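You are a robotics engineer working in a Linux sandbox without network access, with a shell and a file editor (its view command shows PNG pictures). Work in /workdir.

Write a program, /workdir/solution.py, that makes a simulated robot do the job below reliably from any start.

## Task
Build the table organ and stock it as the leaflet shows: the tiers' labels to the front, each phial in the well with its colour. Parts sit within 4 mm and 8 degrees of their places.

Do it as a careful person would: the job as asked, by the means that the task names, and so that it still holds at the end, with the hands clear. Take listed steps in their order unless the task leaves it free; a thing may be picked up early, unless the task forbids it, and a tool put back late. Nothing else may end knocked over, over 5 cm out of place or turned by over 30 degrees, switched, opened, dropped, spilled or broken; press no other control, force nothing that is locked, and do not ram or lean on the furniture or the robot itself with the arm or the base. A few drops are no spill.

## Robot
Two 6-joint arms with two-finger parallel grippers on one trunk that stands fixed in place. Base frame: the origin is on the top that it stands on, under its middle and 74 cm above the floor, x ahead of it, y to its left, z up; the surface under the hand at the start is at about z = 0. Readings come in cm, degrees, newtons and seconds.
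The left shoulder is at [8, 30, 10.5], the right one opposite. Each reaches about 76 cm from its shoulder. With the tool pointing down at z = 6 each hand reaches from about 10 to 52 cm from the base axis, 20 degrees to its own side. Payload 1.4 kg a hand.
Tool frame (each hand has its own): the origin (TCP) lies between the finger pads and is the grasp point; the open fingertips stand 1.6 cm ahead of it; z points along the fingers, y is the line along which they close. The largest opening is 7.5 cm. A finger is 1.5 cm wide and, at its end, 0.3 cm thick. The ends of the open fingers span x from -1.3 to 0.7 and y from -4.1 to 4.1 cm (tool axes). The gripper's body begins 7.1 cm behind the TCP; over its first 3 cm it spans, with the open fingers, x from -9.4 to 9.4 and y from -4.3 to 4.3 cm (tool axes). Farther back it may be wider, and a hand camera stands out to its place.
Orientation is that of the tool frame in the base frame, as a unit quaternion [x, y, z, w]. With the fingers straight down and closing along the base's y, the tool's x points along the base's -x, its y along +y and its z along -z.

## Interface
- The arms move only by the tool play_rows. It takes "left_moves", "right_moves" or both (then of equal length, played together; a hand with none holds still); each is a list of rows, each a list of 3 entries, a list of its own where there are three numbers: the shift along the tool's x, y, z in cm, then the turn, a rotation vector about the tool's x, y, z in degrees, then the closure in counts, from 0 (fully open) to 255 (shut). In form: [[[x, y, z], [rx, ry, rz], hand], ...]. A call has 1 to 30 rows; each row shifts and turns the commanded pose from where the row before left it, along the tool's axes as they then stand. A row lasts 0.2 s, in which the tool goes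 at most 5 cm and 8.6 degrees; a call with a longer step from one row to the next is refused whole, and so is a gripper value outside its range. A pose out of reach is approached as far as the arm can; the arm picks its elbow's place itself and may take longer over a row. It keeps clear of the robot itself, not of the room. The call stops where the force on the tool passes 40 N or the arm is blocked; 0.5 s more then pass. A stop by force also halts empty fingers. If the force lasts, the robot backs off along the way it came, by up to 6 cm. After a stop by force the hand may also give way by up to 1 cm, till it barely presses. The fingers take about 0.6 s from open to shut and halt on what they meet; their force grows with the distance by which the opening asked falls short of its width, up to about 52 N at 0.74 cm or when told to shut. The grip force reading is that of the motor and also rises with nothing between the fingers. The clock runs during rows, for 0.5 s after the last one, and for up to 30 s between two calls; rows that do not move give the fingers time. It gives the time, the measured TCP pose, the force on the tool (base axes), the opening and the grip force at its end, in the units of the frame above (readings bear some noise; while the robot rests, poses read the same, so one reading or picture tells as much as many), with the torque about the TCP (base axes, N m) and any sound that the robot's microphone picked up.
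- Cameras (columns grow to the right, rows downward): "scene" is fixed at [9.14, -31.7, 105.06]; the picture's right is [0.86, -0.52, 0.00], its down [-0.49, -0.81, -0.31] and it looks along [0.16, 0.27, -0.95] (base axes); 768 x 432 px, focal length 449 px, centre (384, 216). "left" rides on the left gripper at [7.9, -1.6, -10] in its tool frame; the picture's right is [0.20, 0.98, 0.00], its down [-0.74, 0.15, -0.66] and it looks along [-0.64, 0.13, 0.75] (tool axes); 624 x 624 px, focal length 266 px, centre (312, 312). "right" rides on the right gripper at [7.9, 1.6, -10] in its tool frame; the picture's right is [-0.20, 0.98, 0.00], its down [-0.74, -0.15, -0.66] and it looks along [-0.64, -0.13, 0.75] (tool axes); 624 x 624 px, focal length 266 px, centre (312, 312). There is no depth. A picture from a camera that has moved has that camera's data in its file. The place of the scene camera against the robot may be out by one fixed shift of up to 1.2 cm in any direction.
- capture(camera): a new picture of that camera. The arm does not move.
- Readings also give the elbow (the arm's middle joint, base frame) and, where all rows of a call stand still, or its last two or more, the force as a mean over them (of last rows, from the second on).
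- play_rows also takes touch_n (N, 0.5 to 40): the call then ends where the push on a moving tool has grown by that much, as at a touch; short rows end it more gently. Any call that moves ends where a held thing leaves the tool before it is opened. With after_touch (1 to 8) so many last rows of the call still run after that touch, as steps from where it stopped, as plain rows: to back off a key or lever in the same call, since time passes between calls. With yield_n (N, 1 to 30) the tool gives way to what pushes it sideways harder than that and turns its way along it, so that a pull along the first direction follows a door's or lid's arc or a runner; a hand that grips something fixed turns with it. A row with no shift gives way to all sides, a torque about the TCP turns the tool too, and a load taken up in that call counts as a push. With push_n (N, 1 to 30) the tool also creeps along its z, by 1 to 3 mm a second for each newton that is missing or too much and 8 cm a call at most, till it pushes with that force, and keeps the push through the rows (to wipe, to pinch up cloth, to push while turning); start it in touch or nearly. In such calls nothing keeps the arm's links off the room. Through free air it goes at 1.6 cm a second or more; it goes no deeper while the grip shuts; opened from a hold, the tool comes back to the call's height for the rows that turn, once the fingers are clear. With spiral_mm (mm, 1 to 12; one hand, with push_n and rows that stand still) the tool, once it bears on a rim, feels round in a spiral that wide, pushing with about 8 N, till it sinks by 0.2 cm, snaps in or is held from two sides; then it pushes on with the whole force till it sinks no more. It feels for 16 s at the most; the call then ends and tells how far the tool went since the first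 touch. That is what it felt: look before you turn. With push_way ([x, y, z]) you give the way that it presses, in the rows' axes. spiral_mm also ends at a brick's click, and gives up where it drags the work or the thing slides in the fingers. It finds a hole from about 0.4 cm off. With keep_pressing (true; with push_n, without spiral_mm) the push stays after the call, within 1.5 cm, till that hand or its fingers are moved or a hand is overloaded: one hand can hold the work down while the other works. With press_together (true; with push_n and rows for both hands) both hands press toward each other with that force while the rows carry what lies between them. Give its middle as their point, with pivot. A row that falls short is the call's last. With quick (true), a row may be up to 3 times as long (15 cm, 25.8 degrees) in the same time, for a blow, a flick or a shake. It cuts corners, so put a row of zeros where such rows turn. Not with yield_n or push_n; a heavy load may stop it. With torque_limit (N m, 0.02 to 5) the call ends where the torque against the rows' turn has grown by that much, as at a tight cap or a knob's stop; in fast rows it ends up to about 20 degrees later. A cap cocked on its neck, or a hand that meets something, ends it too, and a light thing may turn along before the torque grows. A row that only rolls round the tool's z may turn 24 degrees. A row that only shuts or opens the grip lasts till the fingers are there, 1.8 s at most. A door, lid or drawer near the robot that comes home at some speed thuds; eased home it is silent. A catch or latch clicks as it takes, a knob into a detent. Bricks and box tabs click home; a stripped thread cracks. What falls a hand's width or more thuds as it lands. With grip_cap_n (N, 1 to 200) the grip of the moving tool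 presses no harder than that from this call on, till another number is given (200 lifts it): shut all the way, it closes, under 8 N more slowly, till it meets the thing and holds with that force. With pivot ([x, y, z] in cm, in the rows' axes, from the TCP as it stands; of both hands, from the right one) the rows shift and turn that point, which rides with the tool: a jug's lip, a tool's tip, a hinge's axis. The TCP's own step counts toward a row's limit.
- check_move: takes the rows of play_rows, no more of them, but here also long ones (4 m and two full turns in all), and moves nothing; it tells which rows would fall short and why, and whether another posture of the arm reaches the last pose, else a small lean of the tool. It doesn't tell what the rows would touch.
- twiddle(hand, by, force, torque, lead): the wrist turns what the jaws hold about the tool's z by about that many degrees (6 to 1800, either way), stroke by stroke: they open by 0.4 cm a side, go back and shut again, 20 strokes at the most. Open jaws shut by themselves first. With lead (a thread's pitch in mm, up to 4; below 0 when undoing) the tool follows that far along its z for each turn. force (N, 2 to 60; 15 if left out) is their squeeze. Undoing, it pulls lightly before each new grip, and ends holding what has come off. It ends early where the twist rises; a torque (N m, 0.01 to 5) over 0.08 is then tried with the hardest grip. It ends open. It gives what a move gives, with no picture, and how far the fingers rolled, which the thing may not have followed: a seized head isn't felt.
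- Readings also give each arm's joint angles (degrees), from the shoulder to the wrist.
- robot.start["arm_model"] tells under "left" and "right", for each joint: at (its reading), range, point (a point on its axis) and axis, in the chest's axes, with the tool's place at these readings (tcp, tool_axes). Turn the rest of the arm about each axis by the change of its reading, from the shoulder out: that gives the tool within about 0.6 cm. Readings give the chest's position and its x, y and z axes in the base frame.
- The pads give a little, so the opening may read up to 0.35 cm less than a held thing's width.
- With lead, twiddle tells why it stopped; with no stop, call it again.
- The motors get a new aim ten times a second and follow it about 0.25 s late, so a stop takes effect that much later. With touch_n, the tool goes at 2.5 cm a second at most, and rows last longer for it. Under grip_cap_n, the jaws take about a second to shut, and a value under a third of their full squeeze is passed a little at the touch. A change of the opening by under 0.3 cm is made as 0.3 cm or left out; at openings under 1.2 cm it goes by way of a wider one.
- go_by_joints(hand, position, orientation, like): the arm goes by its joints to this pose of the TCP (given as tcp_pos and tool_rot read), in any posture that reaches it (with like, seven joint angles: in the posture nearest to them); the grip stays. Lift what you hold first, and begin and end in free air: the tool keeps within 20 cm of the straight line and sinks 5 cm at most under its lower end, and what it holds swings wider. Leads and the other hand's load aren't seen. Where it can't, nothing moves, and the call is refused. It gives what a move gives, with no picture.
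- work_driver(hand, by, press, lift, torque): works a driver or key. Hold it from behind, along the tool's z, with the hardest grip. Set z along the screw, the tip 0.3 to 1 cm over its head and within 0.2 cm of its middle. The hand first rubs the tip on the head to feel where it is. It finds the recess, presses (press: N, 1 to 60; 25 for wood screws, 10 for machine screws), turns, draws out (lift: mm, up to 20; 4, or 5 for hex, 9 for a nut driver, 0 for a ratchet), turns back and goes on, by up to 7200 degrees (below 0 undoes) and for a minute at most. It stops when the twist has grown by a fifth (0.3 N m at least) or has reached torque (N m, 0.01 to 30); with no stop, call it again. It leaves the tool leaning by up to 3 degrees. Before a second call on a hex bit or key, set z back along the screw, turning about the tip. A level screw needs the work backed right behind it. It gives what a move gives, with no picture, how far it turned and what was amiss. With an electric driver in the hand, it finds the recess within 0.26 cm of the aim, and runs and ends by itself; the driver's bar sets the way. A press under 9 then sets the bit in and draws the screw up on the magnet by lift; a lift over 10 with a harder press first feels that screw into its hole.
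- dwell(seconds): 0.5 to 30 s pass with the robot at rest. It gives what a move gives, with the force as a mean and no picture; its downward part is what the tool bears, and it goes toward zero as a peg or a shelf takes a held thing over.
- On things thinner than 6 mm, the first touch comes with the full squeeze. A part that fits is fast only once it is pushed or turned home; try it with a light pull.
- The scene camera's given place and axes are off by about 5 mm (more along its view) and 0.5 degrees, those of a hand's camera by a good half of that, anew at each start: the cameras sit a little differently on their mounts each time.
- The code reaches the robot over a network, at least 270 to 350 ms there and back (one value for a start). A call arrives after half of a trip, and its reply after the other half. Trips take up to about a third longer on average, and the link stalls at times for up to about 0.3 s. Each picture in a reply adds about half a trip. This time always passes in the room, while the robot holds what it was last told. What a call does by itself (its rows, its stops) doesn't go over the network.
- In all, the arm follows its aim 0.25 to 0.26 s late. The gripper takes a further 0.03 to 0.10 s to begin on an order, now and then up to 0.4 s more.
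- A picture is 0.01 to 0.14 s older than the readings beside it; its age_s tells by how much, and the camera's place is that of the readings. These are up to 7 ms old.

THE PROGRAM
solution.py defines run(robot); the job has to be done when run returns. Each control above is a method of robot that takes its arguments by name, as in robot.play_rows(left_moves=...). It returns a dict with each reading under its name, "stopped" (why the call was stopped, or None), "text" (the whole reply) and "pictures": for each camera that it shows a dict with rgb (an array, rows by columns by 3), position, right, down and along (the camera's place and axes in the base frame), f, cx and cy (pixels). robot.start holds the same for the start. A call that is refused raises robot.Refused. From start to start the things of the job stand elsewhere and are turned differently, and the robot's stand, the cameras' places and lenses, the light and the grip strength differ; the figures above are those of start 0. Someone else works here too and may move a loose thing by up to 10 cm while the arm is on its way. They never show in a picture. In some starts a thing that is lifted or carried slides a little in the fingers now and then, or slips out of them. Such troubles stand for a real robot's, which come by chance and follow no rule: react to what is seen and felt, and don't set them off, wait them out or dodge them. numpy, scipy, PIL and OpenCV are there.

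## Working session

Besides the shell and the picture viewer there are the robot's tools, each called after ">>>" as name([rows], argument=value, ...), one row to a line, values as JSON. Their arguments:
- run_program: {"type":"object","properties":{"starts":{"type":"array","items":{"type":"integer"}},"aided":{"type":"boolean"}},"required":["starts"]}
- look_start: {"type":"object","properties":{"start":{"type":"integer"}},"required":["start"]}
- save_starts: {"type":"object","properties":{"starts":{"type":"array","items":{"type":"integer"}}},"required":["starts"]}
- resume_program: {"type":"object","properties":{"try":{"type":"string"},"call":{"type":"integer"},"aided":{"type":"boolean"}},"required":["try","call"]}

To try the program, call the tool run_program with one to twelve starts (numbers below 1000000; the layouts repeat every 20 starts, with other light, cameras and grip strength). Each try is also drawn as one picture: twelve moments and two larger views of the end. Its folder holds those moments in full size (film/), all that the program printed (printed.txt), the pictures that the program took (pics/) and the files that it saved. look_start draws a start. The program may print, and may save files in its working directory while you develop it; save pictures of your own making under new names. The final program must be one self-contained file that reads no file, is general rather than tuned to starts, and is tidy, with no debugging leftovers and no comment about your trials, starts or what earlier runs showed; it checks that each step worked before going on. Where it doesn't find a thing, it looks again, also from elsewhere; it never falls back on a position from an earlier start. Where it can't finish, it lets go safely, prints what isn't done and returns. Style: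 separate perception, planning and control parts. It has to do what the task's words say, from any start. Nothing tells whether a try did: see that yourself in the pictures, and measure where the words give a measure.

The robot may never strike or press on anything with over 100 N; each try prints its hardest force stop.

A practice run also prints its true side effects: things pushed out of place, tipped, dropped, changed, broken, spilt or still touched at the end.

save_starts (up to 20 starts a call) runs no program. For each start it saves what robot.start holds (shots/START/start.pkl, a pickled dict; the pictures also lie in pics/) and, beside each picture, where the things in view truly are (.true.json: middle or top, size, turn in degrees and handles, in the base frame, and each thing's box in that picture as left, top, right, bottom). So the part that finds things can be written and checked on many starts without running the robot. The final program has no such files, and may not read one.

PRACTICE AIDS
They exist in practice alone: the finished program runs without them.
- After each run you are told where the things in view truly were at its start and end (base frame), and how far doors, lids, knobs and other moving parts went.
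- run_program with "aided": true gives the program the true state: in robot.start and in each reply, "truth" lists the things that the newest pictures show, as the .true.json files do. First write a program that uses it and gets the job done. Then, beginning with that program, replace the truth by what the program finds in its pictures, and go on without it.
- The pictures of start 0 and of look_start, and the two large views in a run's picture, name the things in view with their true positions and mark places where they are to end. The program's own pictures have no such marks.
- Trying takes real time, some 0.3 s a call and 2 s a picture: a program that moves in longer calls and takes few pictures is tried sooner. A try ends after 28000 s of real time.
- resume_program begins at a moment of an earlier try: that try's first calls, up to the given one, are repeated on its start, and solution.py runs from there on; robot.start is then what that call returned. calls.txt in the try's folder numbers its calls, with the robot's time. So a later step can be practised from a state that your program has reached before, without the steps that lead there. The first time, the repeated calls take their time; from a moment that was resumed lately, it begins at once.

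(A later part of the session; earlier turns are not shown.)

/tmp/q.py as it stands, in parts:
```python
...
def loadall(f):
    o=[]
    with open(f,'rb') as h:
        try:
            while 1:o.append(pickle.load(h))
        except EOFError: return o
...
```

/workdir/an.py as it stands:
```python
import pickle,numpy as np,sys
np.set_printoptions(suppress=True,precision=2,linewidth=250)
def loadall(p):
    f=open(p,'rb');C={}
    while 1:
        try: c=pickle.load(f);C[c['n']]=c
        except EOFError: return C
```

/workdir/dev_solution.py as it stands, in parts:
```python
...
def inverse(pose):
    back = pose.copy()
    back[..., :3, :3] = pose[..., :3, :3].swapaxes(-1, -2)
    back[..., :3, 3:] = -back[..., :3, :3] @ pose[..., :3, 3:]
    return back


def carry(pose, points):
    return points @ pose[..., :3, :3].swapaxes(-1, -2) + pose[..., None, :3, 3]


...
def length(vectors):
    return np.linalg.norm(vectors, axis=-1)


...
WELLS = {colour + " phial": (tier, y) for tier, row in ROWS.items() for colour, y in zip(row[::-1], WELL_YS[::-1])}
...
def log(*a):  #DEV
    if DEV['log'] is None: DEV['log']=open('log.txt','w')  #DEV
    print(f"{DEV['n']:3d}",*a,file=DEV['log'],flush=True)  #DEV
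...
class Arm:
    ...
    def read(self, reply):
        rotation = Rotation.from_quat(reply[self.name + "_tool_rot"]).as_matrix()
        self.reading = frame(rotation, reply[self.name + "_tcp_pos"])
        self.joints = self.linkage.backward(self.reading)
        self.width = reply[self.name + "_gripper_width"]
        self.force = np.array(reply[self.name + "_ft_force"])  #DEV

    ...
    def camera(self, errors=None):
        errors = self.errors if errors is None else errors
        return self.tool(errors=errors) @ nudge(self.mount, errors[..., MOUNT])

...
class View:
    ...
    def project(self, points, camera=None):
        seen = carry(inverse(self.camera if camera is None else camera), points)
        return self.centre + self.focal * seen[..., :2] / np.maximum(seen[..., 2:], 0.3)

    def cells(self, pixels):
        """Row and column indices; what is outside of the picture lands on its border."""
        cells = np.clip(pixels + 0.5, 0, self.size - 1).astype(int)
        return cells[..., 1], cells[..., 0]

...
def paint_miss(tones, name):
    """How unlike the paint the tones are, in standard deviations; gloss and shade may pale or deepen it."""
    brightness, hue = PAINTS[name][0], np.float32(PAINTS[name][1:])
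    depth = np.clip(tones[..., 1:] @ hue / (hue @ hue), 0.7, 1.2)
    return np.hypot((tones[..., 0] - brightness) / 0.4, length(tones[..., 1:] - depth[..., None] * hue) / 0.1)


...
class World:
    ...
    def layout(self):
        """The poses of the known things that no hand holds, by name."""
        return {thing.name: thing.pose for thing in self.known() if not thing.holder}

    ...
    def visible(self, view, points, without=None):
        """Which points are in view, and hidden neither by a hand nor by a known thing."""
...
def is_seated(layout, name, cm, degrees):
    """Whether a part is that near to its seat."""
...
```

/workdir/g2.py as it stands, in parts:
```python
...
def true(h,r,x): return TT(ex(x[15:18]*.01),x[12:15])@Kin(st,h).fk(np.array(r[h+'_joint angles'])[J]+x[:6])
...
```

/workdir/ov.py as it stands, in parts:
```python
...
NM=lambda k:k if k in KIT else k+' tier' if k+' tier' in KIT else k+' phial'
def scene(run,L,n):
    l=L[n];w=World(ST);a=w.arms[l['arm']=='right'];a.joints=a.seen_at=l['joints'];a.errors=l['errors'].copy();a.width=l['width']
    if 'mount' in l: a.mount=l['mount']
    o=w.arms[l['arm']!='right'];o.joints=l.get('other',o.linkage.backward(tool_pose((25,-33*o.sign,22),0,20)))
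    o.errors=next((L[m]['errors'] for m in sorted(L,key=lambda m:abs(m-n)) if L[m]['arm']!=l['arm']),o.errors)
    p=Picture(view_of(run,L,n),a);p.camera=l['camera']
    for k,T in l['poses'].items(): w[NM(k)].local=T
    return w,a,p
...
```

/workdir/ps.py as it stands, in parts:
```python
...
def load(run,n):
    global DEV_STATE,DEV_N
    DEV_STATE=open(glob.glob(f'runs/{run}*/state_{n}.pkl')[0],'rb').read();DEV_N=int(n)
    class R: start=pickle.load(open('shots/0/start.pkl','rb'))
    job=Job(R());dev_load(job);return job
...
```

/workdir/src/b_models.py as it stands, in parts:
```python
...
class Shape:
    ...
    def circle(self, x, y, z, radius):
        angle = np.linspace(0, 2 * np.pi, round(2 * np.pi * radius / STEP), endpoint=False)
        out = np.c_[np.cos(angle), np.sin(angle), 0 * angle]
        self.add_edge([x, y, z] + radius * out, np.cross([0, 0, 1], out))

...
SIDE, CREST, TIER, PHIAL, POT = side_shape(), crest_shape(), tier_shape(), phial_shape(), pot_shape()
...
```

```bash
cd /workdir && ls runs/042_start159 runs/042_start159/pics | head -50; sed -n 1,120p runs/042_start159/log.txt | cut -c1-220
```

```text
runs/042_start159:
calls.pkl
calls.txt
film
film.png
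log.txt
looks.pkl
pics
printed.txt
solution.py
state_110.pkl
state_147.pkl
state_227.pkl
state_258.pkl
state_288.pkl
state_316.pkl
state_321.pkl
state_327.pkl
state_333.pkl
state_339.pkl
state_344.pkl
state_349.pkl
state_376.pkl
state_384.pkl
state_417.pkl
state_422.pkl
state_428.pkl
state_434.pkl
state_440.pkl
state_446.pkl
state_452.pkl
state_458.pkl
state_464.pkl
state_470.pkl
state_476.pkl
state_482.pkl
state_77.pkl

runs/042_start159/pics:
000_left.json
000_left.png
000_right.json
000_right.png
000_scene.json
000_scene.png
006_right.json
006_right.png
009_right.json
009_right.png
011_right.json
  0 fingers left 0.75 [ 0.44  0.28 -0.24]
  1 fingers right 0.57 [-0.14  0.28  0.36]
  4   search plinth FOUND 1 1.2  0.91 [ 27.94 -12.07   3.23] -2 1.0
  5   look r [ 0.04 -0.56 -0.29] [-2.65  1.62  2.04] 2 
  7   look r [0.02 0.18 0.07] [-0.01  0.12 -1.29] 2 
  9   look r [-0.11 -0.3  -0.09] [-0.16  0.14  0.23] 2 
 11   look r [-0.36  0.1   0.  ] [ 0.53  0.01 -0.27] 2 
 12   search leaflet FOUND 0 1.14  0.83 [ 59.94 -12.61   9.94] 0 0.87
 12   search head tier FOUND 0 1.2  0.93 [ 27.91 -34.71   2.05] -91 1.0
 12   search heart tier FOUND 0 1.0  0.82 [ 27.8  -50.32   2.05] -91 1.0
 12   search base tier FOUND 0 1.19  0.89 [ 27.86 -42.47   2.05] -90 1.0
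 12   search green phial none 0 0.84  0.63 [25.89 21.14  4.22] 16 1.0
 12   search orange phial none 0 0.86  0.74 [24.99 17.07  4.22] -175 1.0
 12   search yellow phial none 0 0.78  0.76 [31.3  10.95  4.22] 134 1.0
 12   search white phial none 0 0.97  0.71 [26.67 11.59  3.02] -27 1.0
 12   search purple phial none 0 0.89  0.74 [18.78 25.3   3.02] 169 1.0
 12   search pink phial none 0 0.92  0.83 [18.66 11.01  4.22] -92 1.0
 12   search red phial FOUND 0 1.02  0.84 [18.65 10.94  4.22] -114 1.0
 12   search blue phial none 0 0.85  0.68 [30.84 21.01  4.22] -64 1.0
 12   search brown phial none 0 0.89  0.74 [25.04 16.92  4.22] -52 1.0
 12   search right side FOUND 0 1.03  0.77 [28.16  4.76  8.68] -1 1.0
 12   search left side none 0 0.94  0.63 [28.06 -0.17  8.69] 3 1.0
 12   search crest none 0 0.85  0.64 [ 27.99 -28.72   3.44] 90 1.0
 12   search pot none 0 0.91  0.64 [26.56 11.17  3.05] 156 1.0
 14   look l [-0.86 -0.09  0.09] [ 1.17 -0.9  -0.24] 5 
 16   look l [-0.11 -0.11 -0.02] [ 0.07 -0.01  0.06] 7 
 18   look l [-0.    0.07 -0.03] [-0.02  0.   -0.26] 3 plin:35/155
 20   look l [ 0.   -0.17 -0.03] [0.18 0.31 0.25] 2 
 21   search green phial FOUND 0 0.91  0.8 [26.61 22.2   4.22] 114 1.0
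 21   search green phial FOUND 0 0.95  0.83 [26.62 22.2   4.22] 20 1.0
 21   search yellow phial FOUND 0 0.84  0.8 [26.49 10.16  4.22] 175 1.0
 21   search yellow phial none 0 0.77  0.76 [31.45 22.75  4.22] -97 1.0
 21   search purple phial FOUND 0 0.78  0.78 [31.42 22.8   4.22] 88 1.0
 21   search purple phial FOUND 0 0.79  0.76 [31.45 10.9   4.22] -80 1.0
 21   search purple phial none 0 0.74  0.57 [19.21 23.04  3.02] -41 1.0
 21   search brown phial none 0 0.66  0.65 [29.78 16.67  4.22] -110 1.0
 21   search left side FOUND 0 0.97  0.75 [28.36  0.42  8.7 ] -1 1.0
 21   search crest FOUND 0 0.81  0.64 [ 28.05 -28.57   3.42] -90 1.0
 21   search pot FOUND 0 0.93  0.67 [46.3  18.86  1.4 ] 0 0.0
 21 MISSING ['yellow phial', 'purple phial', 'brown phial']
 23   look r [-0.09 -0.07 -0.12] [ 0.13  0.01 -0.15] 7 
 23   search yellow phial none 0 0.69  0.64 [29.56 16.5   4.22] 159 1.0
 23   search purple phial FOUND 0 0.83  0.72 [18.92 22.93  4.22] -4 1.0
 23   search brown phial none 0 0.54  0.29 [ 34.12 -10.92   4.14] -95 0.0
 23 MISSING ['yellow phial', 'brown phial']
 25   look r [ 0.01  0.32 -0.01] [ 0.03 -0.11  0.21] 11 
 25   search yellow phial none 0 0.68  0.64 [29.49 16.44  4.22] -63 1.0
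 25   search brown phial none 0 0.57  0.32 [ 31.45 -12.9    4.14] -94 0.0
 25 MISSING ['yellow phial', 'brown phial']
 27   look r [ 0.16  0.06 -0.03] [-0.21 -0.18 -0.4 ] 12 pot:39/27
 27   search yellow phial none 1 0.75  0.72 [19.01 16.85  4.21] 63 1.0
 27   search brown phial none 1 0.74  0.68 [18.94 17.2   3.93] 23 1.0
 27 MISSING ['yellow phial', 'brown phial']
 30   look l [-0.    0.11  0.04] [-0.11 -0.01  0.04] 15 
 30   search yellow phial none 0 0.74  0.67 [29.67 16.56  4.22] -111 1.0
 30   search brown phial none 0 0.74  0.7 [19.03 16.9   4.22] 83 1.0
 30 MISSING ['yellow phial', 'brown phial']
 33   look r [-0.18 -0.11  0.05] [-0.13 -0.07  0.22] 7 
 33   search yellow phial none 0 0.72  0.7 [19.   16.99  4.22] -127 1.0
 33   search brown phial none 0 0.75  0.71 [19.02 16.92  4.22] -31 1.0
 33 MISSING ['yellow phial', 'brown phial']
 35   look r [-0.06  0.01  0.01] [ 0.02  0.17 -0.18] 7 
 35   search yellow phial none 1 0.74  0.71 [19.   16.95  4.23] 22 1.0
 35   search brown phial none 1 0.74  0.69 [19.01 16.91  4.2 ] 116 1.0
 35 MISSING ['yellow phial', 'brown phial']
 38   look l [-0.1  -0.02 -0.09] [ 0.17 -0.04  0.05] 10 
 38   search yellow phial none 0 0.75  0.72 [19.   16.99  4.22] 24 1.0
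 38   search brown phial none 0 0.77  0.73 [19.   16.96  4.22] 78 1.0
 38 MISSING ['yellow phial', 'brown phial']
 40   look l [ 0.02 -0.07 -0.05] [-0.   -0.03 -0.27] 15 
 40   search yellow phial FOUND 0 0.85  0.78 [29.66 16.6   4.22] -28 1.0
 40   search brown phial none 0 0.75  0.71 [19.01 16.91  4.22] -86 1.0
 40 MISSING ['brown phial']
 42   look l [ 0.01 -0.02 -0.03] [-0.12 -0.02 -0.07] 14 pot:50/27
 42   search brown phial none 1 0.76  0.73 [18.98 16.97  4.34] -114 1.0
 42 MISSING ['brown phial']
 45   look r [ 0.08 -0.   -0.05] [-0.03 -0.   -0.08] 8 
 45   search brown phial none 0 0.77  0.73 [19.   16.94  4.22] 6 1.0
 45 MISSING ['brown phial']
 47   look r [-0.06  0.01  0.08] [ 0.44 -0.18  0.06] 8 pink:53/15
 47   search brown phial none 0 0.73  0.7 [19.02 16.89  4.22] -31 1.0
 47 MISSING ['brown phial']
 50   look l [-0.03  0.19  0.01] [ 0.34 -0.03  0.26] 3 
 50   search brown phial none 1 0.62  0.28 [ 29.43 -11.49   3.84] 125 0.83
 50 MISSING ['brown phial']
 53   look r [-0.05 -0.05 -0.04] [0.16 0.43 0.17] 7 
 53   search brown phial none 0 0.57  0.37 [ 29.16 -40.34   4.14] 178 0.0
 53 MISSING ['brown phial']
 56   look l [ 0.02 -0.08 -0.02] [-0.08 -0.06  0.11] 14 
 56   search brown phial none 0 0.69  0.67 [19.02 16.92  4.22] -61 1.0
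 56 MISSING ['brown phial']
 56 TROUBLE the brown phial isn't to be found
 56 MISSING ['brown phial']
 59   look r [0.03 0.   0.  ] [ 0.12 -0.    0.03] 7 
 59   search brown phial none 0 0.7  0.69 [19.   16.95  4.22] 176 1.0
 59 MISSING ['brown phial']
 62   look l [-0.02  0.03 -0.02] [-0.07  0.32  0.03] 13 pot:52/37
 62   search brown phial none 0 0.7  0.69 [19.03 16.95  4.22] 14 1.0
 62 MISSING ['brown phial']
 64   look l [-0.05 -0.    0.  ] [ 0.1   0.11 -0.26] 12 
 64   search brown phial none 1 0.68  0.41 [ 18.05 -14.31   3.87] 166 0.91
 64 MISSING ['brown phial']
 66   look l [ 0.04 -0.01 -0.02] [ 0.14 -0.14  0.13] 12 pot:49/30
 66   search brown phial none 0 0.73  0.71 [19.03 16.95  4.22] -170 1.0
 66 MISSING ['brown phial']
 69   look r [ 0.02 -0.08  0.01] [-0.1  -0.07 -0.06] 7 
 69   search brown phial none 0 0.54  0.27 [ 33.33 -19.29   4.14] 80 0.0
 69 MISSING ['brown phial']
 71   look r [-0.05  0.01 -0.01] [0.01 0.15 0.09] 6 
 71   search brown phial none 1 0.59  0.28 [ 26.49 -39.12   2.94] 14 0.92
 71 MISSING ['brown phial']
 74   look r [ 0.04  0.08 -0.05] [0.02 0.1  0.02] 10 
 74   search brown phial none 0 0.72  0.69 [19.01 16.94  4.22] -44 1.0
 74 MISSING ['brown phial']
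 77   look l [-0.03 -0.    0.03] [-0.1   0.04  0.12] 15 
 77   search brown phial FOUND 0 0.79  0.76 [19.02 16.94  4.22] 74 1.0
 77 MOVE right side right 0.94 final tilt 45 t=299 rss=423
 80   look r [ 0.14 -0.12  0.08] [-0.08 -0.44 -0.  ] 10 pot:53/45
 82   look r [ 0.04 -0.01  0.01] [ 0.07  0.17 -0.08] 9 
 84   look r [-0.1   0.05  0.04] [-0.    0.07  0.28] 8 
```

```bash
cd /workdir && export OMP_NUM_THREADS=1 && python ov.py 042_start159 1.2 2 r14:0,100,624,624 r16:0,100,624,624 r30:0,100,624,624 r77:0,100,624,624 && sed -n '/TROUBLE/p' runs/042_start159/log.txt | cut -c1-200
```

```text
 56 TROUBLE the brown phial isn't to be found
318 TROUBLE the pot isn't where it was
324 TROUBLE the pot isn't where it was
330 TROUBLE the pot isn't where it was
336 TROUBLE the pot isn't where it was
342 TROUBLE the pot isn't where it was
346 TROUBLE the pot isn't where it was
381 TROUBLE the pink phial isn't where it was
419 TROUBLE the pot isn't where it was
425 TROUBLE the pot isn't where it was
431 TROUBLE the pot isn't where it was
437 TROUBLE the pot isn't where it was
443 TROUBLE the pot isn't where it was
449 TROUBLE the pot isn't where it was
455 TROUBLE the pot isn't where it was
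461 TROUBLE the pot isn't where it was
467 TROUBLE the pot isn't where it was
473 TROUBLE the pot isn't where it was
479 TROUBLE the pot isn't where it was
485 TROUBLE the pot isn't where it was
```

View /workdir/v/a.png

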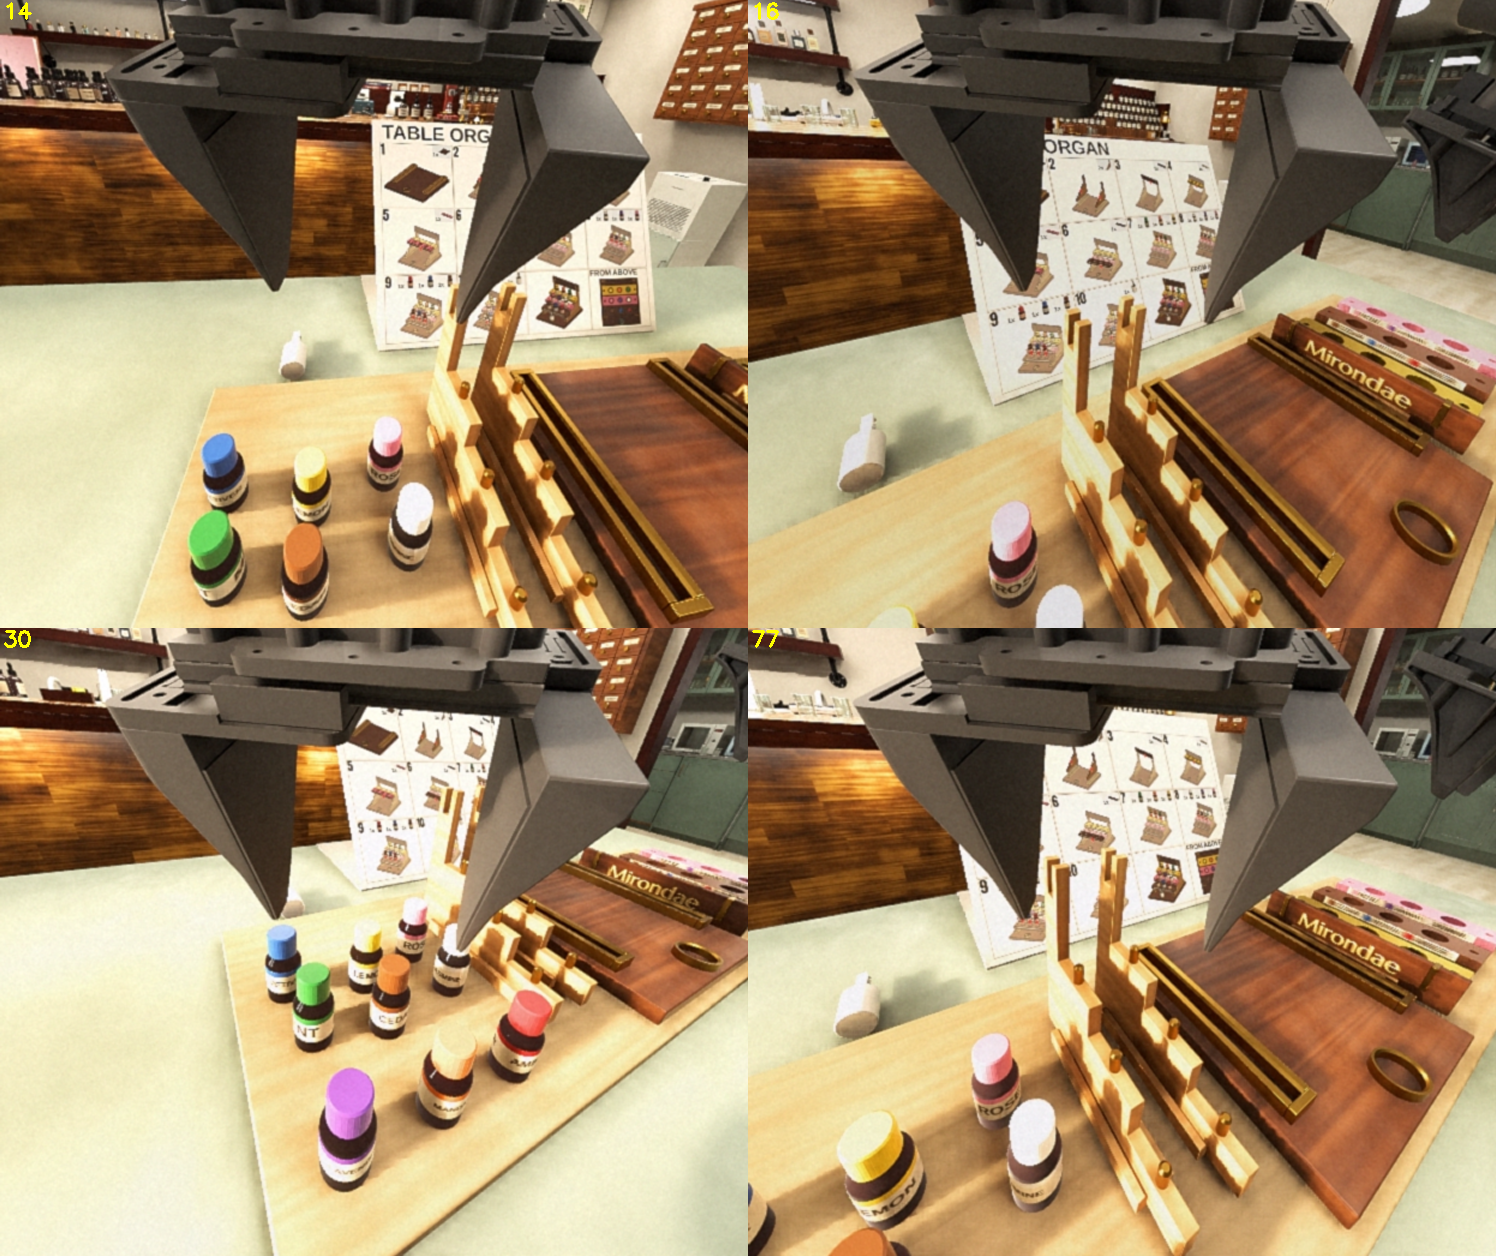

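```bash
cd /workdir && df -h . | tail -1; for d in runs/*/; do if [ -f $d/looks.pkl ]; then echo -n "$(basename $d):$(ls $d/pics | grep -c png) "; fi; done; echo; ls shots/0 shots/0/pics; python -c "
import json;t=json.load(open('shots/0/pics/000_scene.true.json'));print(json.dumps(t)[:1500])"
```

```text
/dev/vda        252G   12G   70G  15% /
007_start0:36 008_start0:37 009_start0:48 010_start0:38 011_start0:172 012_start21:93 012_start25:162 012_start28:21 012_start37:48 013_start22:23 013_start28:63 013_start31:8 013_start40:11 014_start22:71 014_start28:254 014_start31:227 014_start40:101 016_start22:82 016_start40:140 016_start43:186 016_start45:221 016_start47:182 016_start56:212 017_start40:85 018_start40:65 019_start40:67 020_start40:73 021_start22:188 021_start45:189 021_start62:201 021_start68:199 021_start71:7 021_start74:199 021_start77:194 021_start79:192 022_start77:69 023_start83:190 023_start84:186 023_start87:176 023_start91:221 023_start95:224 023_start96:214 024_start95:85 025_start100:183 025_start106:176 025_start110:176 025_start113:176 025_start118:176 025_start119:206 026_start120:259 026_start126:281 026_start130:242 026_start133:229 026_start138:333 026_start141:49 027_start141:79 028_start141:42 029_start141:18 030_start40:87 030_start43:65 030_start47:52 030_start62:46 030_start71:196 030_start77:52 031_start71:49 032_start22:160 032_start28:152 032_start31:361 032_start56:220 032_start79:275 032_start95:171 033_start22:32 034_start21:242 034_start25:89 034_start31:255 034_start37:214 034_start68:270 034_start74:232 035_start142:193 035_start145:192 035_start148:202 035_start151:195 035_start154:210 035_start157:199 042_start1010:176 042_start1019:206 042_start1028:226 042_start1034:236 042_start1061:204 042_start159:168 
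shots/0:
pics
start.pkl

shots/0/pics:
000_left.json
000_left.png
000_left.true.json
000_right.json
000_right.png
000_right.true.json
000_scene.json
000_scene.png
000_scene.true.json
{"time_s": 0.0, "things": [{"name": "stepped organ side", "centre": [34.5, 5.5, 8.7], "size": [1.0, 17.0, 15.0], "yaw": -90.0, "tilt": 0, "foot_top_z": [1.2, 16.2], "box": [363, 132, 429, 195]}, {"name": "stepped organ side", "centre": [34.5, 10.0, 8.7], "size": [1.0, 17.0, 15.0], "yaw": -90.0, "tilt": 0, "foot_top_z": [1.2, 16.2], "box": [354, 116, 418, 181]}, {"name": "organ crest board", "centre": [34.5, -23.5, 3.4], "size": [20.8, 1.4, 4.4], "yaw": 0.0, "tilt": 0, "foot_top_z": [1.2, 5.6], "box": [453, 252, 493, 280]}, {"name": "base note tier", "centre": [34.5, -37.3, 2.1], "size": [20.0, 4.6, 1.7], "yaw": -180.0, "tilt": 0, "foot_top_z": [1.2, 2.9], "box": [453, 299, 537, 362]}, {"name": "brown capped phial", "centre": [31.2, 22.0, 4.2], "size": [2.7, 2.7, 6.0], "yaw": -90.0, "tilt": 0, "foot_top_z": [1.2, 7.2], "box": [344, 118, 355, 138]}, {"name": "blue capped phial", "centre": [37.4, 28.0, 4.2], "size": [2.7, 2.7, 6.0], "yaw": -90.0, "tilt": 0, "foot_top_z": [1.2, 7.2], "box": [353, 89, 364, 110]}, {"name": "red capped phial", "centre": [24.8, 17.9, 4.2], "size": [2.7, 2.7, 6.0], "yaw": -90.0, "tilt": 0, "foot_top_z": [1.2, 7.2], "box": [329, 143, 341, 162]}, {"name": "heart note tier", "centre": [34.5, -45.1, 2.1], "size": [20.0, 4.6, 1.7], "yaw": -180.0, "tilt": 0, "foot_top_z": [1.2, 2.9], "box": [470, 326, 559, 395]}, {"name": "pink capped phial", "centre": [35.7, 16.6, 4.2], "size": [2.7, 2.7, 6.0], "yaw": -45.0, "tilt": 0, "foot_top_z": [1.2, 7.2], "box": [370
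```

```bash
cd /workdir && export OMP_NUM_THREADS=1 && cat > cap1.py <<'E'
from ov import *
import os
def truth(s):
    T={}
    for f in glob.glob(f'shots/{s%20}/pics/*.true.json'):
        for t in json.load(open(f))['things']:
            if 'capped phial' in t['name']: T[t['name'].split()[0]]=np.array(t['centre'])
    return T
runs=[r for r in sorted(glob.glob('runs/*')) if os.path.exists(r+'/looks.pkl') and r[5:8] in ('021','023','025','026','030','032','034','035','042','016')]
seen=set();sel=[]
for r in runs[::-1]:
    s=int(r.split('start')[1])
    if s in seen or len(glob.glob(r+'/pics/*.png'))<80: continue
    seen.add(s);sel.append(r)
part=int(sys.argv[1]);out=[]
own=PHIAL.spots[np.array(PHIAL.paints)=='own']
for r in sel[part::2]:
    s=int(r.split('start')[1]);T=truth(s);L=loadall(r+'/looks.pkl')
    if len(T)<9: print('truth',r,len(T))
    for i,n in enumerate(sorted(L)):
        l=L[n]
        ph=[k for k,q in l['quality'].items() if 'phial' in k and (q[0] if isinstance(q,tuple) else q)>.55 and k not in l['held']]
        if i<8: ph=None
        elif not ph or i%2 and i>25: continue
        try: w,a,p=scene(r,L,n)
        except Exception as e: print(r,n,e);break
        if ph is None:
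            m=[m for m in sorted(L) if sum('phial' in k for k in L[m]['poses'])==9 and 'board' in L[m]['poses']]
            if not m or 'board' not in l['poses']: continue
            m=m[0]
            for k,P in L[m]['poses'].items(): w[NM(k)].local=P
            p.camera=L[m]['poses']['board']@inverse(l['poses']['board'])@l['camera'];ph=list(WELLS)
        for k in ph:
            t=w[k];c=carry(t.pose,PHIAL.middle[None])[0]
            name=min(T,key=lambda k:length((T[k]-c)[:2]))
            where='start'
            if length((T[name]-c)[:2])>2.2:
                if is_seated(w.layout(),k,.6,10) and s!=159: name=k.split()[0];where='well'
                else: continue
            cap=carry(t.pose,own);v=w.visible(p,cap)
            if v.sum()<5: continue
            rgb=p.rgb[p.cells(p.project(cap))]
            ang=np.arange(24)*np.pi/12
            def ring(rad,z):
                P=carry(t.pose,np.c_[rad*np.cos(ang),rad*np.sin(ang),z+0*ang]);return p.rgb[p.cells(p.project(P))],w.visible(p,P)
            out.append(dict(run=r,n=n,i=i,name=name,where=where,rgb=rgb,v=v,dist=length(c-p.camera[:3,3]),floor=ring(2.6,.02),paper=ring(1.37,2.0),band=ring(1.37,3.0),arm=l['arm']))
    print(r,len(out),flush=True)
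pickle.dump(out,open(f'v/caps{part}.pkl','wb'))
E
(python cap1.py 0 > v/c0.txt 2>&1 & python cap1.py 1 > v/c1.txt 2>&1; wait); tail -n 30 v/c0.txt v/c1.txt
```

```text
==> v/c0.txt <==
truth runs/042_start159 8
runs/042_start159 138
runs/042_start1034 464
truth runs/042_start1019 8
runs/042_start1019 685
runs/035_start157 931
runs/035_start151 1180
runs/035_start145 1395
runs/034_start74 1649
runs/034_start37 1916
runs/034_start25 1988
runs/032_start95 2228
runs/032_start56 2530
runs/032_start22 2685
runs/030_start40 2760
runs/026_start133 3126
runs/026_start126 3471
truth runs/025_start119 8
runs/025_start119 3766
runs/025_start113 4012
runs/025_start106 4249
runs/023_start96 4524
runs/023_start87 4760
truth runs/023_start83 8
runs/023_start83 5014
runs/021_start62 5338
runs/016_start47 5582

==> v/c1.txt <==
runs/042_start1061 233
truth runs/042_start1028 8
runs/042_start1028 454
runs/042_start1010 704
runs/035_start154 938
truth runs/035_start148 8
runs/035_start148 1150
runs/035_start142 1480
truth runs/034_start68 8
runs/034_start68 1752
runs/034_start31 2041
truth runs/034_start21 8
runs/034_start21 2389
truth runs/032_start79 8
runs/032_start79 2696
truth runs/032_start28 8
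runs/032_start28 2909
runs/030_start71 3024
runs/026_start138 3446
runs/026_start130 3853
runs/026_start120 4244
runs/025_start118 4499
runs/025_start110 4748
runs/025_start100 4995
runs/023_start91 5236
runs/023_start84 5477
runs/021_start77 5697
runs/021_start45 5939
truth runs/016_start43 8
runs/016_start43 6188
```

```bash
cd /workdir && export OMP_NUM_THREADS=1 && python - <<'E'
s=open('cap1.py').read()
s=s.replace("    if len(T)<9: print('truth',r,len(T))\n","""    if len(T)<9:
        m=[m for m in sorted(L) if sum('phial' in k for k in L[m]['poses'])==9][0]
        C=[carry(P,PHIAL.middle[None])[0] for k,P in L[m]['poses'].items() if 'phial' in k]
        c=max(C,key=lambda c:min(length((v-c)[:2]) for v in T.values()))
        k=[k.split()[0] for k in WELLS if k.split()[0] not in T][0];T[k]=c;print(r,k,c)
""")
open('cap1.py','w').write(s)
E
(python cap1.py 0 > v/c0.txt 2>&1 & python cap1.py 1 > v/c1.txt 2>&1; wait); grep '\[' v/c0.txt v/c1.txt
cat > cap2.py <<'E'
from an import *
import cv2
D=pickle.load(open('v/caps0.pkl','rb'))+pickle.load(open('v/caps1.pkl','rb'))
def tone_of(rgb): return np.log(rgb + 25) @ np.float32([[1 / 3, 1, 0], [1 / 3, -1, -1], [1 / 3, 0, 1]])
COL=dict(yellow=(0,220,220),orange=(0,140,255),green=(0,180,0),pink=(200,150,255),purple=(200,0,160),white=(160,160,160),brown=(30,60,110),blue=(255,80,0),red=(0,0,255))
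if __name__=='__main__':
  im=np.full((1000,1500,3),255,np.uint8)
  for row,sl in enumerate((slice(0,9),slice(9,21))):
    for d in D:
      v=d['v'][sl]
      if v.sum()<3: continue
      t=np.median(tone_of(d['rgb'][sl][v]),0);hot='159' in d['run']
      for k,(x,y) in enumerate((((t[1]+.7)/1.9,(t[2]+1.4)/2.1),((t[1]+.7)/1.9,(t[0]-3.7)/2.0),((t[2]+1.4)/2.1,(t[0]-3.7)/2.0))):
        c=(int(k*500+x*500),int(row*500+500-y*500));cv2.circle(im,c,1,COL[d['name']],-1)
        if hot: cv2.circle(im,c,4,COL[d['name']],1);cv2.circle(im,c,5,(0,0,0),1)
  cv2.imwrite('v/a.png',im)
E
python cap2.py
```

```text
v/c0.txt:runs/042_start159 red [18.95 10.98  4.24]
v/c0.txt:runs/042_start1019 red [18.95 10.92  4.23]
v/c0.txt:runs/025_start119 red [19.03 10.99  4.23]
v/c0.txt:runs/023_start83 red [18.93 10.87  4.22]
v/c1.txt:runs/042_start1061 red [23.2  16.21  4.22]
v/c1.txt:runs/042_start1028 red [25.18 15.57  4.23]
v/c1.txt:runs/035_start148 red [24.99 15.51  4.22]
v/c1.txt:runs/034_start68 red [25.02 15.47  4.43]
v/c1.txt:runs/034_start21 red [23.26 16.17  4.22]
v/c1.txt:runs/032_start79 red [18.82 10.95  4.22]
v/c1.txt:runs/032_start28 red [24.82 15.62  4.22]
v/c1.txt:runs/016_start43 red [19.36 11.12  4.23]
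```

View /workdir/v/a.png

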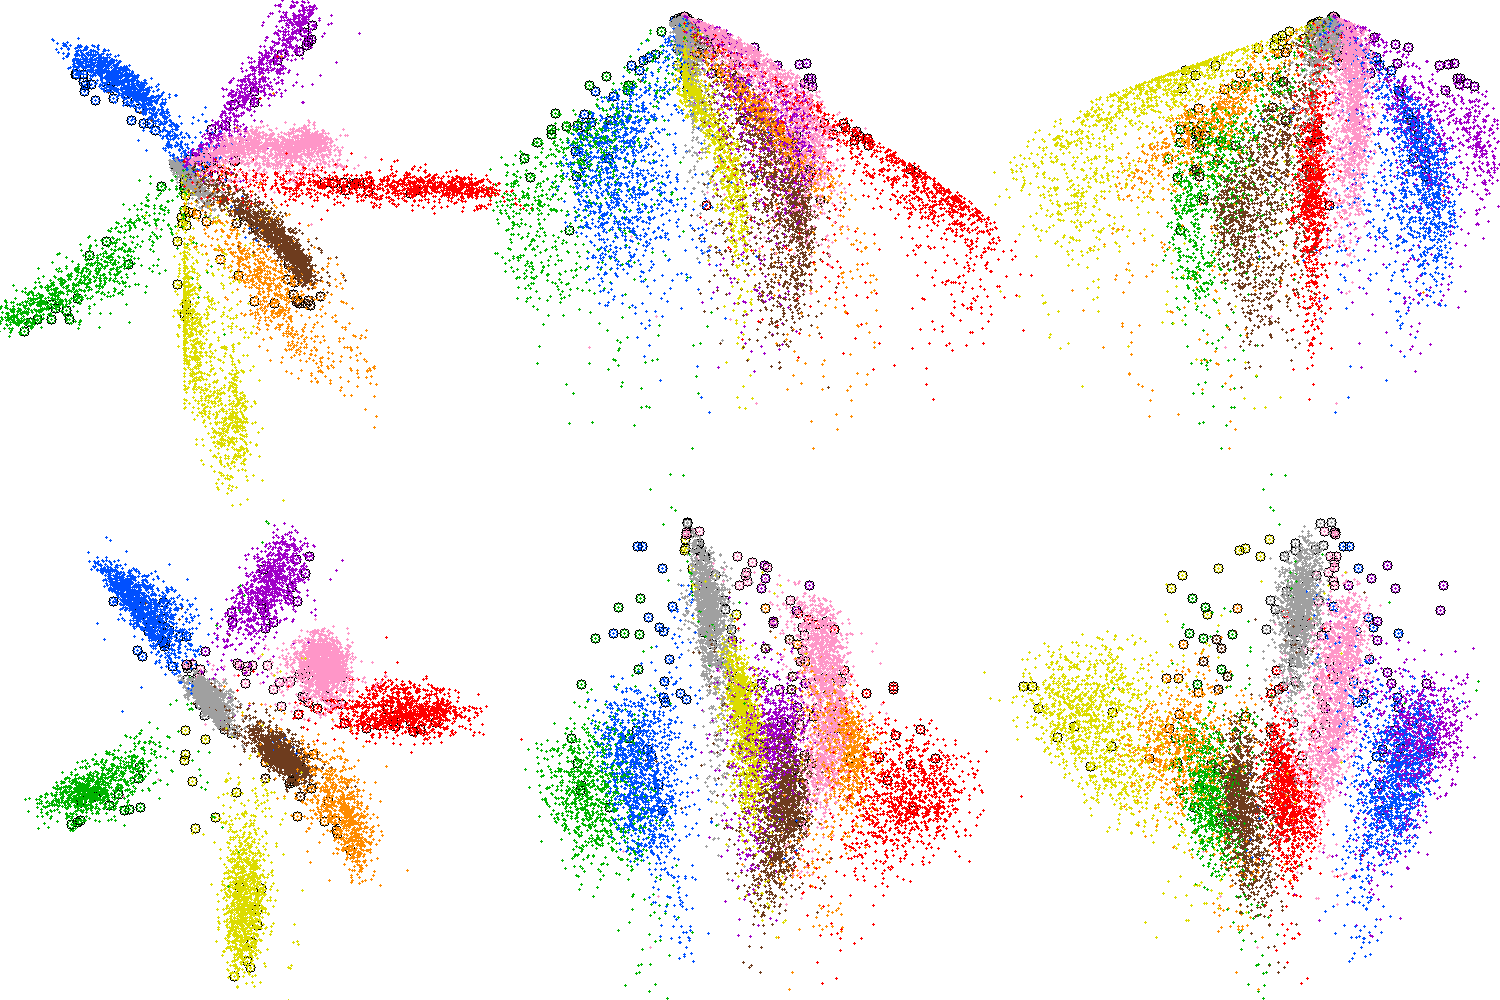

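```bash
cd /workdir && export OMP_NUM_THREADS=1 && cat > cap3.py <<'E'
from cap2 import *
from scipy.optimize import linear_sum_assignment as lsa
import itertools
exec(open('dev_solution.py').read())
N=[k.split()[0] for k in WELLS]
if len(sys.argv)>1:
  for d in D:
    if '159' in d['run'] and d['name'] in sys.argv[1:]:
      print(d['n'],d['name'],d['arm'][0],round(d['dist']),'top',np.median(tone_of(d['rgb'][:9][d['v'][:9]]),0) if d['v'][:9].any() else '', 'side',' '.join(str(t) for t in tone_of(d['rgb'][9:][d['v'][9:]])))
  raise SystemExit
def evaluate(cost,agg,label,K=8,show=6):
    res=[]
    for run in sorted({d['run'] for d in D}):
        H={n:[] for n in N};R=sorted((d for d in D if d['run']==run),key=lambda d:d['n']);worst=(9e9,)
        for n,g in itertools.groupby(R,lambda d:d['n']):
            g=list(g)
            for d in g:
                c=cost(d)
                if c is not None: H[d['name']].append(c)
            if g[0]['i']<7 or not all(H.values()): continue
            M=np.array([agg(np.array(H[k][-K:])) for k in N]);base=np.trace(M)
            for i in range(9):
                Q=M.copy();Q[i,i]=1e6;r,c=lsa(Q);m=Q[r,c].sum()-base
                if m<worst[0]: worst=(m,run[5:],n,N[i],N[c[i]])
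        if len(worst)>1: res.append(worst)
    res.sort();print(label,'median margin',round(np.median([r[0] for r in res]),2),[(round(r[0],2),*r[1:]) for r in res[:show]])
if __name__=='__main__':
  evaluate(lambda d:[np.minimum(paint_miss(tone_of(d['rgb'][d['v']]),n),4).mean() for n in N],lambda a:a.mean(0),'now')
  def vivid(d,k=3):
    t=tone_of(d['rgb'][d['v']]);return t[np.argsort(-length(t[:,1:]))[:k]].mean(0)
  def side(d):
    v=d['v'][9:]
    return np.median(tone_of(d['rgb'][9:][v]),0) if v.sum()>2 else None
  def sidev(d):
    v=d['v'][9:]
    if v.sum()<3: return None
    t=tone_of(d['rgb'][9:][v]);return np.median(t[np.argsort(-length(t[:,1:]))[:3]],0)
  def dark(d):
    t=tone_of(d['rgb'][d['v']]);return np.median(t[np.argsort(t[:,0])[:5]],0)
  for f in (vivid,side,sidev,dark):
    F={n:np.array([x for x in (f(d) for d in D if d['name']==n) if x is not None]) for n in N}
    mu=np.array([np.median(F[n],0) for n in N]);print(f.__name__,{n:list(mu[i].round(2)) for i,n in enumerate(N)});print(' sd',np.array([F[n].std(0) for n in N]).mean(0))
    for sb in (.2,.3,.5):
      evaluate(f,lambda a:(((np.median(a,0)-mu)/[sb,.1,.1])**2).sum(1),f'{f.__name__} {sb}',show=4)
E
python cap3.py; python cap3.py brown orange | cut -c1-260 | head -40
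```

```text
now median margin 1.13 [(-2.54, '026_start138', 902, 'blue', 'brown'), (-1.22, '042_start159', 353, 'orange', 'brown'), (0.35, '025_start119', 20, 'orange', 'brown'), (0.38, '042_start1061', 512, 'orange', 'brown'), (0.41, '032_start79', 474, 'green', 'yellow'), (0.42, '026_start120', 276, 'orange', 'brown')]
vivid {'green': [4.6, -0.53, -0.59], 'orange': [4.65, 0.67, -0.82], 'yellow': [4.8, 0.23, -1.22], 'white': [5.14, 0.12, -0.19], 'purple': [4.8, 0.42, 0.54], 'pink': [4.88, 0.57, 0.04], 'red': [4.49, 1.06, -0.15], 'blue': [4.75, -0.28, 0.4], 'brown': [4.45, 0.43, -0.42]}
 sd [0.22 0.09 0.11]
vivid 0.2 median margin 32.08 [(-108.92, '026_start138', 902, 'blue', 'brown'), (-69.58, '026_start133', 520, 'green', 'white'), (-68.64, '026_start120', 554, 'orange', 'yellow'), (16.48, '032_start79', 621, 'orange', 'brown')]
vivid 0.3 median margin 29.75 [(-104.59, '026_start138', 902, 'blue', 'brown'), (-75.09, '026_start133', 551, 'green', 'white'), (-70.86, '026_start120', 554, 'orange', 'yellow'), (18.39, '032_start79', 621, 'orange', 'brown')]
vivid 0.5 median margin 26.27 [(-102.38, '026_start138', 902, 'blue', 'brown'), (-77.9, '026_start133', 551, 'green', 'white'), (-71.99, '026_start120', 554, 'orange', 'yellow'), (17.75, '023_start96', 577, 'white', 'brown')]
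side {'green': [4.53, -0.34, -0.51], 'orange': [4.69, 0.61, -0.61], 'yellow': [4.81, 0.23, -0.98], 'white': [5.26, 0.09, -0.14], 'purple': [4.74, 0.33, 0.33], 'pink': [4.93, 0.53, 0.0], 'red': [4.51, 0.83, -0.19], 'blue': [4.6, -0.16, 0.26], 'brown': [4.47, 0.37, -0.38]}
 sd [0.21 0.08 0.11]
side 0.2 median margin 16.08 [(-57.85, '026_start138', 902, 'blue', 'brown'), (-47.54, '026_start120', 535, 'orange', 'yellow'), (-17.86, '026_start133', 488, 'green', 'white'), (-7.18, '034_start21', 417, 'orange', 'brown')]
side 0.3 median margin 14.3 [(-57.11, '026_start138', 902, 'blue', 'brown'), (-51.58, '026_start120', 535, 'orange', 'yellow'), (-31.21, '026_start133', 488, 'green', 'white'), (-6.38, '034_start21', 393, 'orange', 'brown')]
side 0.5 median margin 13.74 [(-56.73, '026_start138', 902, 'blue', 'brown'), (-53.65, '026_start120', 535, 'orange', 'yellow'), (-38.05, '026_start133', 493, 'green', 'white'), (-6.54, '034_start21', 221, 'orange', 'brown')]
sidev {'green': [4.48, -0.48, -0.59], 'orange': [4.65, 0.68, -0.81], 'yellow': [4.75, 0.24, -1.22], 'white': [5.15, 0.12, -0.18], 'purple': [4.7, 0.4, 0.5], 'pink': [4.88, 0.58, 0.04], 'red': [4.43, 1.02, -0.18], 'blue': [4.52, -0.24, 0.35], 'brown': [4.4, 0.43, -0.42]}
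 sd [0.21 0.08 0.11]
sidev 0.2 median margin 30.88 [(-89.41, '026_start138', 902, 'blue', 'brown'), (-78.0, '026_start120', 535, 'orange', 'yellow'), (-63.48, '026_start133', 605, 'green', 'pink'), (-12.64, '034_start21', 221, 'orange', 'brown')]
sidev 0.3 median margin 29.15 [(-88.74, '026_start138', 902, 'blue', 'brown'), (-81.79, '026_start120', 542, 'orange', 'yellow'), (-69.94, '026_start133', 562, 'green', 'white'), (-10.63, '034_start21', 221, 'orange', 'brown')]
sidev 0.5 median margin 27.34 [(-88.4, '026_start138', 902, 'blue', 'brown'), (-83.73, '026_start120', 535, 'orange', 'yellow'), (-74.6, '026_start133', 476, 'green', 'white'), (-9.61, '034_start21', 221, 'orange', 'brown')]
dark {'green': [4.48, -0.41, -0.55], 'orange': [4.64, 0.65, -0.7], 'yellow': [4.77, 0.24, -1.11], 'white': [5.21, 0.1, -0.15], 'purple': [4.7, 0.37, 0.43], 'pink': [4.89, 0.55, 0.02], 'red': [4.45, 0.96, -0.18], 'blue': [4.55, -0.21, 0.32], 'brown': [4.42, 0.41, -0.4]}
 sd [0.22 0.09 0.11]
dark 0.2 median margin 21.06 [(-71.64, '026_start138', 902, 'blue', 'brown'), (-49.88, '026_start120', 535, 'orange', 'yellow'), (-29.15, '026_start133', 488, 'green', 'white'), (-7.38, '034_start21', 386, 'orange', 'brown')]
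dark 0.3 median margin 20.43 [(-71.06, '026_start138', 902, 'blue', 'brown'), (-52.54, '026_start120', 542, 'orange', 'yellow'), (-41.37, '026_start133', 493, 'green', 'white'), (-5.84, '034_start21', 412, 'orange', 'brown')]
dark 0.5 median margin 19.87 [(-70.76, '026_start138', 902, 'blue', 'brown'), (-53.9, '026_start120', 535, 'orange', 'yellow'), (-47.81, '026_start133', 493, 'green', 'white'), (-5.37, '034_start21', 412, 'orange', 'brown')]
7 brown r 40 top [ 5.27  0.27 -0.26] side [ 4.98  0.22 -0.37] [ 4.42  0.42 -0.47] [ 4.4   0.43 -0.49] [ 4.41  0.45 -0.47] [ 4.31  0.45 -0.55] [ 4.75  0.25 -0.29] [ 4.47  0.28 -0.34]
7 orange r 40 top [ 5.49  0.09 -0.23] side [ 4.85  0.47 -0.56] [ 4.68  0.63 -0.77] [ 4.64  0.71 -0.84] [ 4.63  0.7  -0.95] [ 4.66  0.7  -0.83] [ 4.5   0.47 -0.57] [ 5.04  0.29 -0.41]
14 brown l 27 top [ 5.02  0.48 -0.58] side [ 5.04  0.33 -0.41] [ 5.14  0.39 -0.54] [ 4.73  0.47 -0.52] [ 4.65  0.45 -0.41] [ 4.79  0.38 -0.39] [ 4.32  0.4  -0.37]
18 brown l 26 top [ 5.02  0.46 -0.58] side [ 5.23  0.24 -0.41] [ 5.11  0.41 -0.62] [ 4.99  0.48 -0.68] [ 4.68  0.52 -0.55] [ 4.7   0.41 -0.42] [ 4.98  0.29 -0.39] [ 5.06  0.3  -0.44]
27 brown r 39 top [ 5.39  0.2  -0.24] side [ 5.22  0.15 -0.23] [ 4.65  0.5  -0.51] [ 4.62  0.52 -0.53] [ 4.56  0.52 -0.51] [ 4.56  0.48 -0.54] [ 4.89  0.06 -0.5 ] [ 4.7   0.14 -0.5 ]
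30 brown l 24 top [ 5.11  0.43 -0.56] side [ 5.23  0.29 -0.46] [ 5.12  0.41 -0.64] [ 5.01  0.5  -0.69] [ 4.66  0.58 -0.61] [ 4.67  0.48 -0.48] [ 4.93  0.36 -0.42] [ 4.94  0.25 -0.42]
40 brown l 23 top [ 5.13  0.39 -0.47] side [ 5.03  0.33 -0.42]
42 brown l 26 top [ 5.12  0.44 -0.58] side [ 5.26  0.27 -0.41] [ 5.14  0.4  -0.64] [ 5.07  0.48 -0.69] [ 4.76  0.57 -0.56] [ 4.8   0.46 -0.49] [ 5.25  0.25 -0.37] [ 5.14  0.25 -0.4 ]
56 brown l 28 top [ 5.16  0.41 -0.54] side [ 5.22  0.33 -0.54] [ 5.19  0.36 -0.6 ] [ 5.05  0.48 -0.71] [ 4.76  0.62 -0.62] [ 4.91  0.44 -0.45] [ 4.85  0.46 -0.47] [ 5.22  0.24 -0.41]
64 brown l 22 top [ 4.99  0.47 -0.56] side [ 5.03  0.32 -0.38] [ 4.94  0.37 -0.41] [ 4.48  0.46 -0.49] [ 4.47  0.51 -0.51] [ 4.44  0.51 -0.51] [ 4.57  0.47 -0.43] [ 5.23  0.2  -0.36]
66 brown l 25 top [ 5.16  0.42 -0.57] side [ 5.3   0.19 -0.38] [ 5.25  0.29 -0.55] [ 5.11  0.46 -0.66] [ 4.73  0.56 -0.56] [ 4.77  0.47 -0.47] [ 5.09  0.31 -0.42] [ 5.4   0.15 -0.33]
113 brown l 26 top [ 4.9   0.52 -0.54] side [ 5.04  0.33 -0.35] [ 4.63  0.45 -0.48] [ 4.36  0.45 -0.39] [ 4.31  0.49 -0.48] [ 4.37  0.47 -0.42] [ 4.41  0.42 -0.57] [ 5.18  0.23 -0.36]
246 orange r 46 top [ 5.51  0.02 -0.19] side [ 5.4   0.15 -0.18] [ 5.28  0.24 -0.24] [ 4.83  0.59 -0.78] [ 4.77  0.65 -0.88] [ 4.75  0.66 -0.91] [ 4.93  0.55 -0.57] [ 4.97  0.53 -0.43]
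253 orange r 45 top [ 5.49  0.05 -0.2 ] side [ 5.23  0.25 -0.28] [ 5.11  0.36 -0.35] [ 4.77  0.63 -0.9 ] [ 4.74  0.65 -0.96] [ 4.71  0.69 -0.93] [ 4.93  0.49 -0.32] [ 4.84  0.48 -0.37]
258 orange r 36 top [ 5.63  0.   -0.  ] side [ 5.23  0.34 -0.32] [ 5.25  0.28 -0.34] [ 4.86  0.61 -0.88] [ 4.84  0.67 -0.95] [ 4.85  0.71 -0.92] [ 4.99  0.58 -0.7 ] [ 5.45  0.17 -0.2 ]
344 brown r 18 top [ 5.06  0.42 -0.48] side [ 4.87  0.34 -0.38] [ 4.88  0.33 -0.43]
353 orange l 21 top [ 5.59  0.03 -0.04] side [ 5.43  0.24 -0.08] [ 5.5   0.13 -0.11] [ 5.49  0.08 -0.25] [ 5.18  0.35 -0.46] [ 5.27  0.31 -0.4 ] [ 5.07  0.4  -0.47] [ 5.14  0.43 -0.48]
381 brown r 18 top [ 5.37  0.22 -0.21] side [ 5.39  0.18 -0.38] [ 5.1   0.41 -0.54] [ 4.59  0.54 -0.51] [ 4.25  0.48 -0.41] [ 4.34  0.46 -0.45] [ 4.61  0.41 -0.35] [ 4.75  0.35 -0.3 ]
381 orange r 13 top [ 5.34  0.21 -0.46] side [ 5.39  0.16 -0.4 ] [ 5.16  0.39 -0.65] [ 4.65  0.62 -0.64] [ 4.69  0.73 -0.76] [ 4.71  0.73 -0.87] [ 4.97  0.53 -0.53]
387 brown r 25 top [ 5.12  0.4  -0.41] side [ 5.33  0.23 -0.44] [ 5.09  0.42 -0.55] [ 4.54  0.56 -0.52] [ 4.41  0.5  -0.48] [ 4.51  0.49 -0.5 ] [ 4.87  0.33 -0.36] [ 4.62  0.35 -0.36]
387 orange r 22 top [ 5.4   0.14 -0.39] side [ 5.44  0.12 -0.34] [ 5.09  0.46 -0.68] [ 4.78  0.61 -0.63] [ 4.76  0.72 -0.8 ] [ 4.89  0.67 -0.74] [ 5.11  0.42 -0.5 ]
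391 brown r 15 top [ 5.22  0.23 -0.2 ] side [ 5.29  0.21 -0.37] [ 4.79  0.47 -0.53] [ 4.31  0.49 -0.45] [ 4.06  0.44 -0.43] [ 4.13  0.44 -0.35] [ 4.42  0.3  -0.31] [ 4.53  0.26 -0.24]
391 orange r 11 top [ 5.17  0.34 -0.57] side [ 5.34  0.18 -0.37] [ 4.99  0.51 -0.72] [ 4.52  0.65 -0.67] [ 4.55  0.69 -0.71] [ 4.62  0.73 -0.83] [ 4.95  0.47 -0.52]
403 orange r 10 top [ 5.27  0.27 -0.57] side [ 5.45  0.11 -0.36] [ 5.12  0.43 -0.66] [ 4.68  0.63 -0.63] [ 4.68  0.69 -0.78] [ 4.73  0.72 -0.85] [ 5.15  0.41 -0.53] [ 5.12  0.43 -0.53]
```

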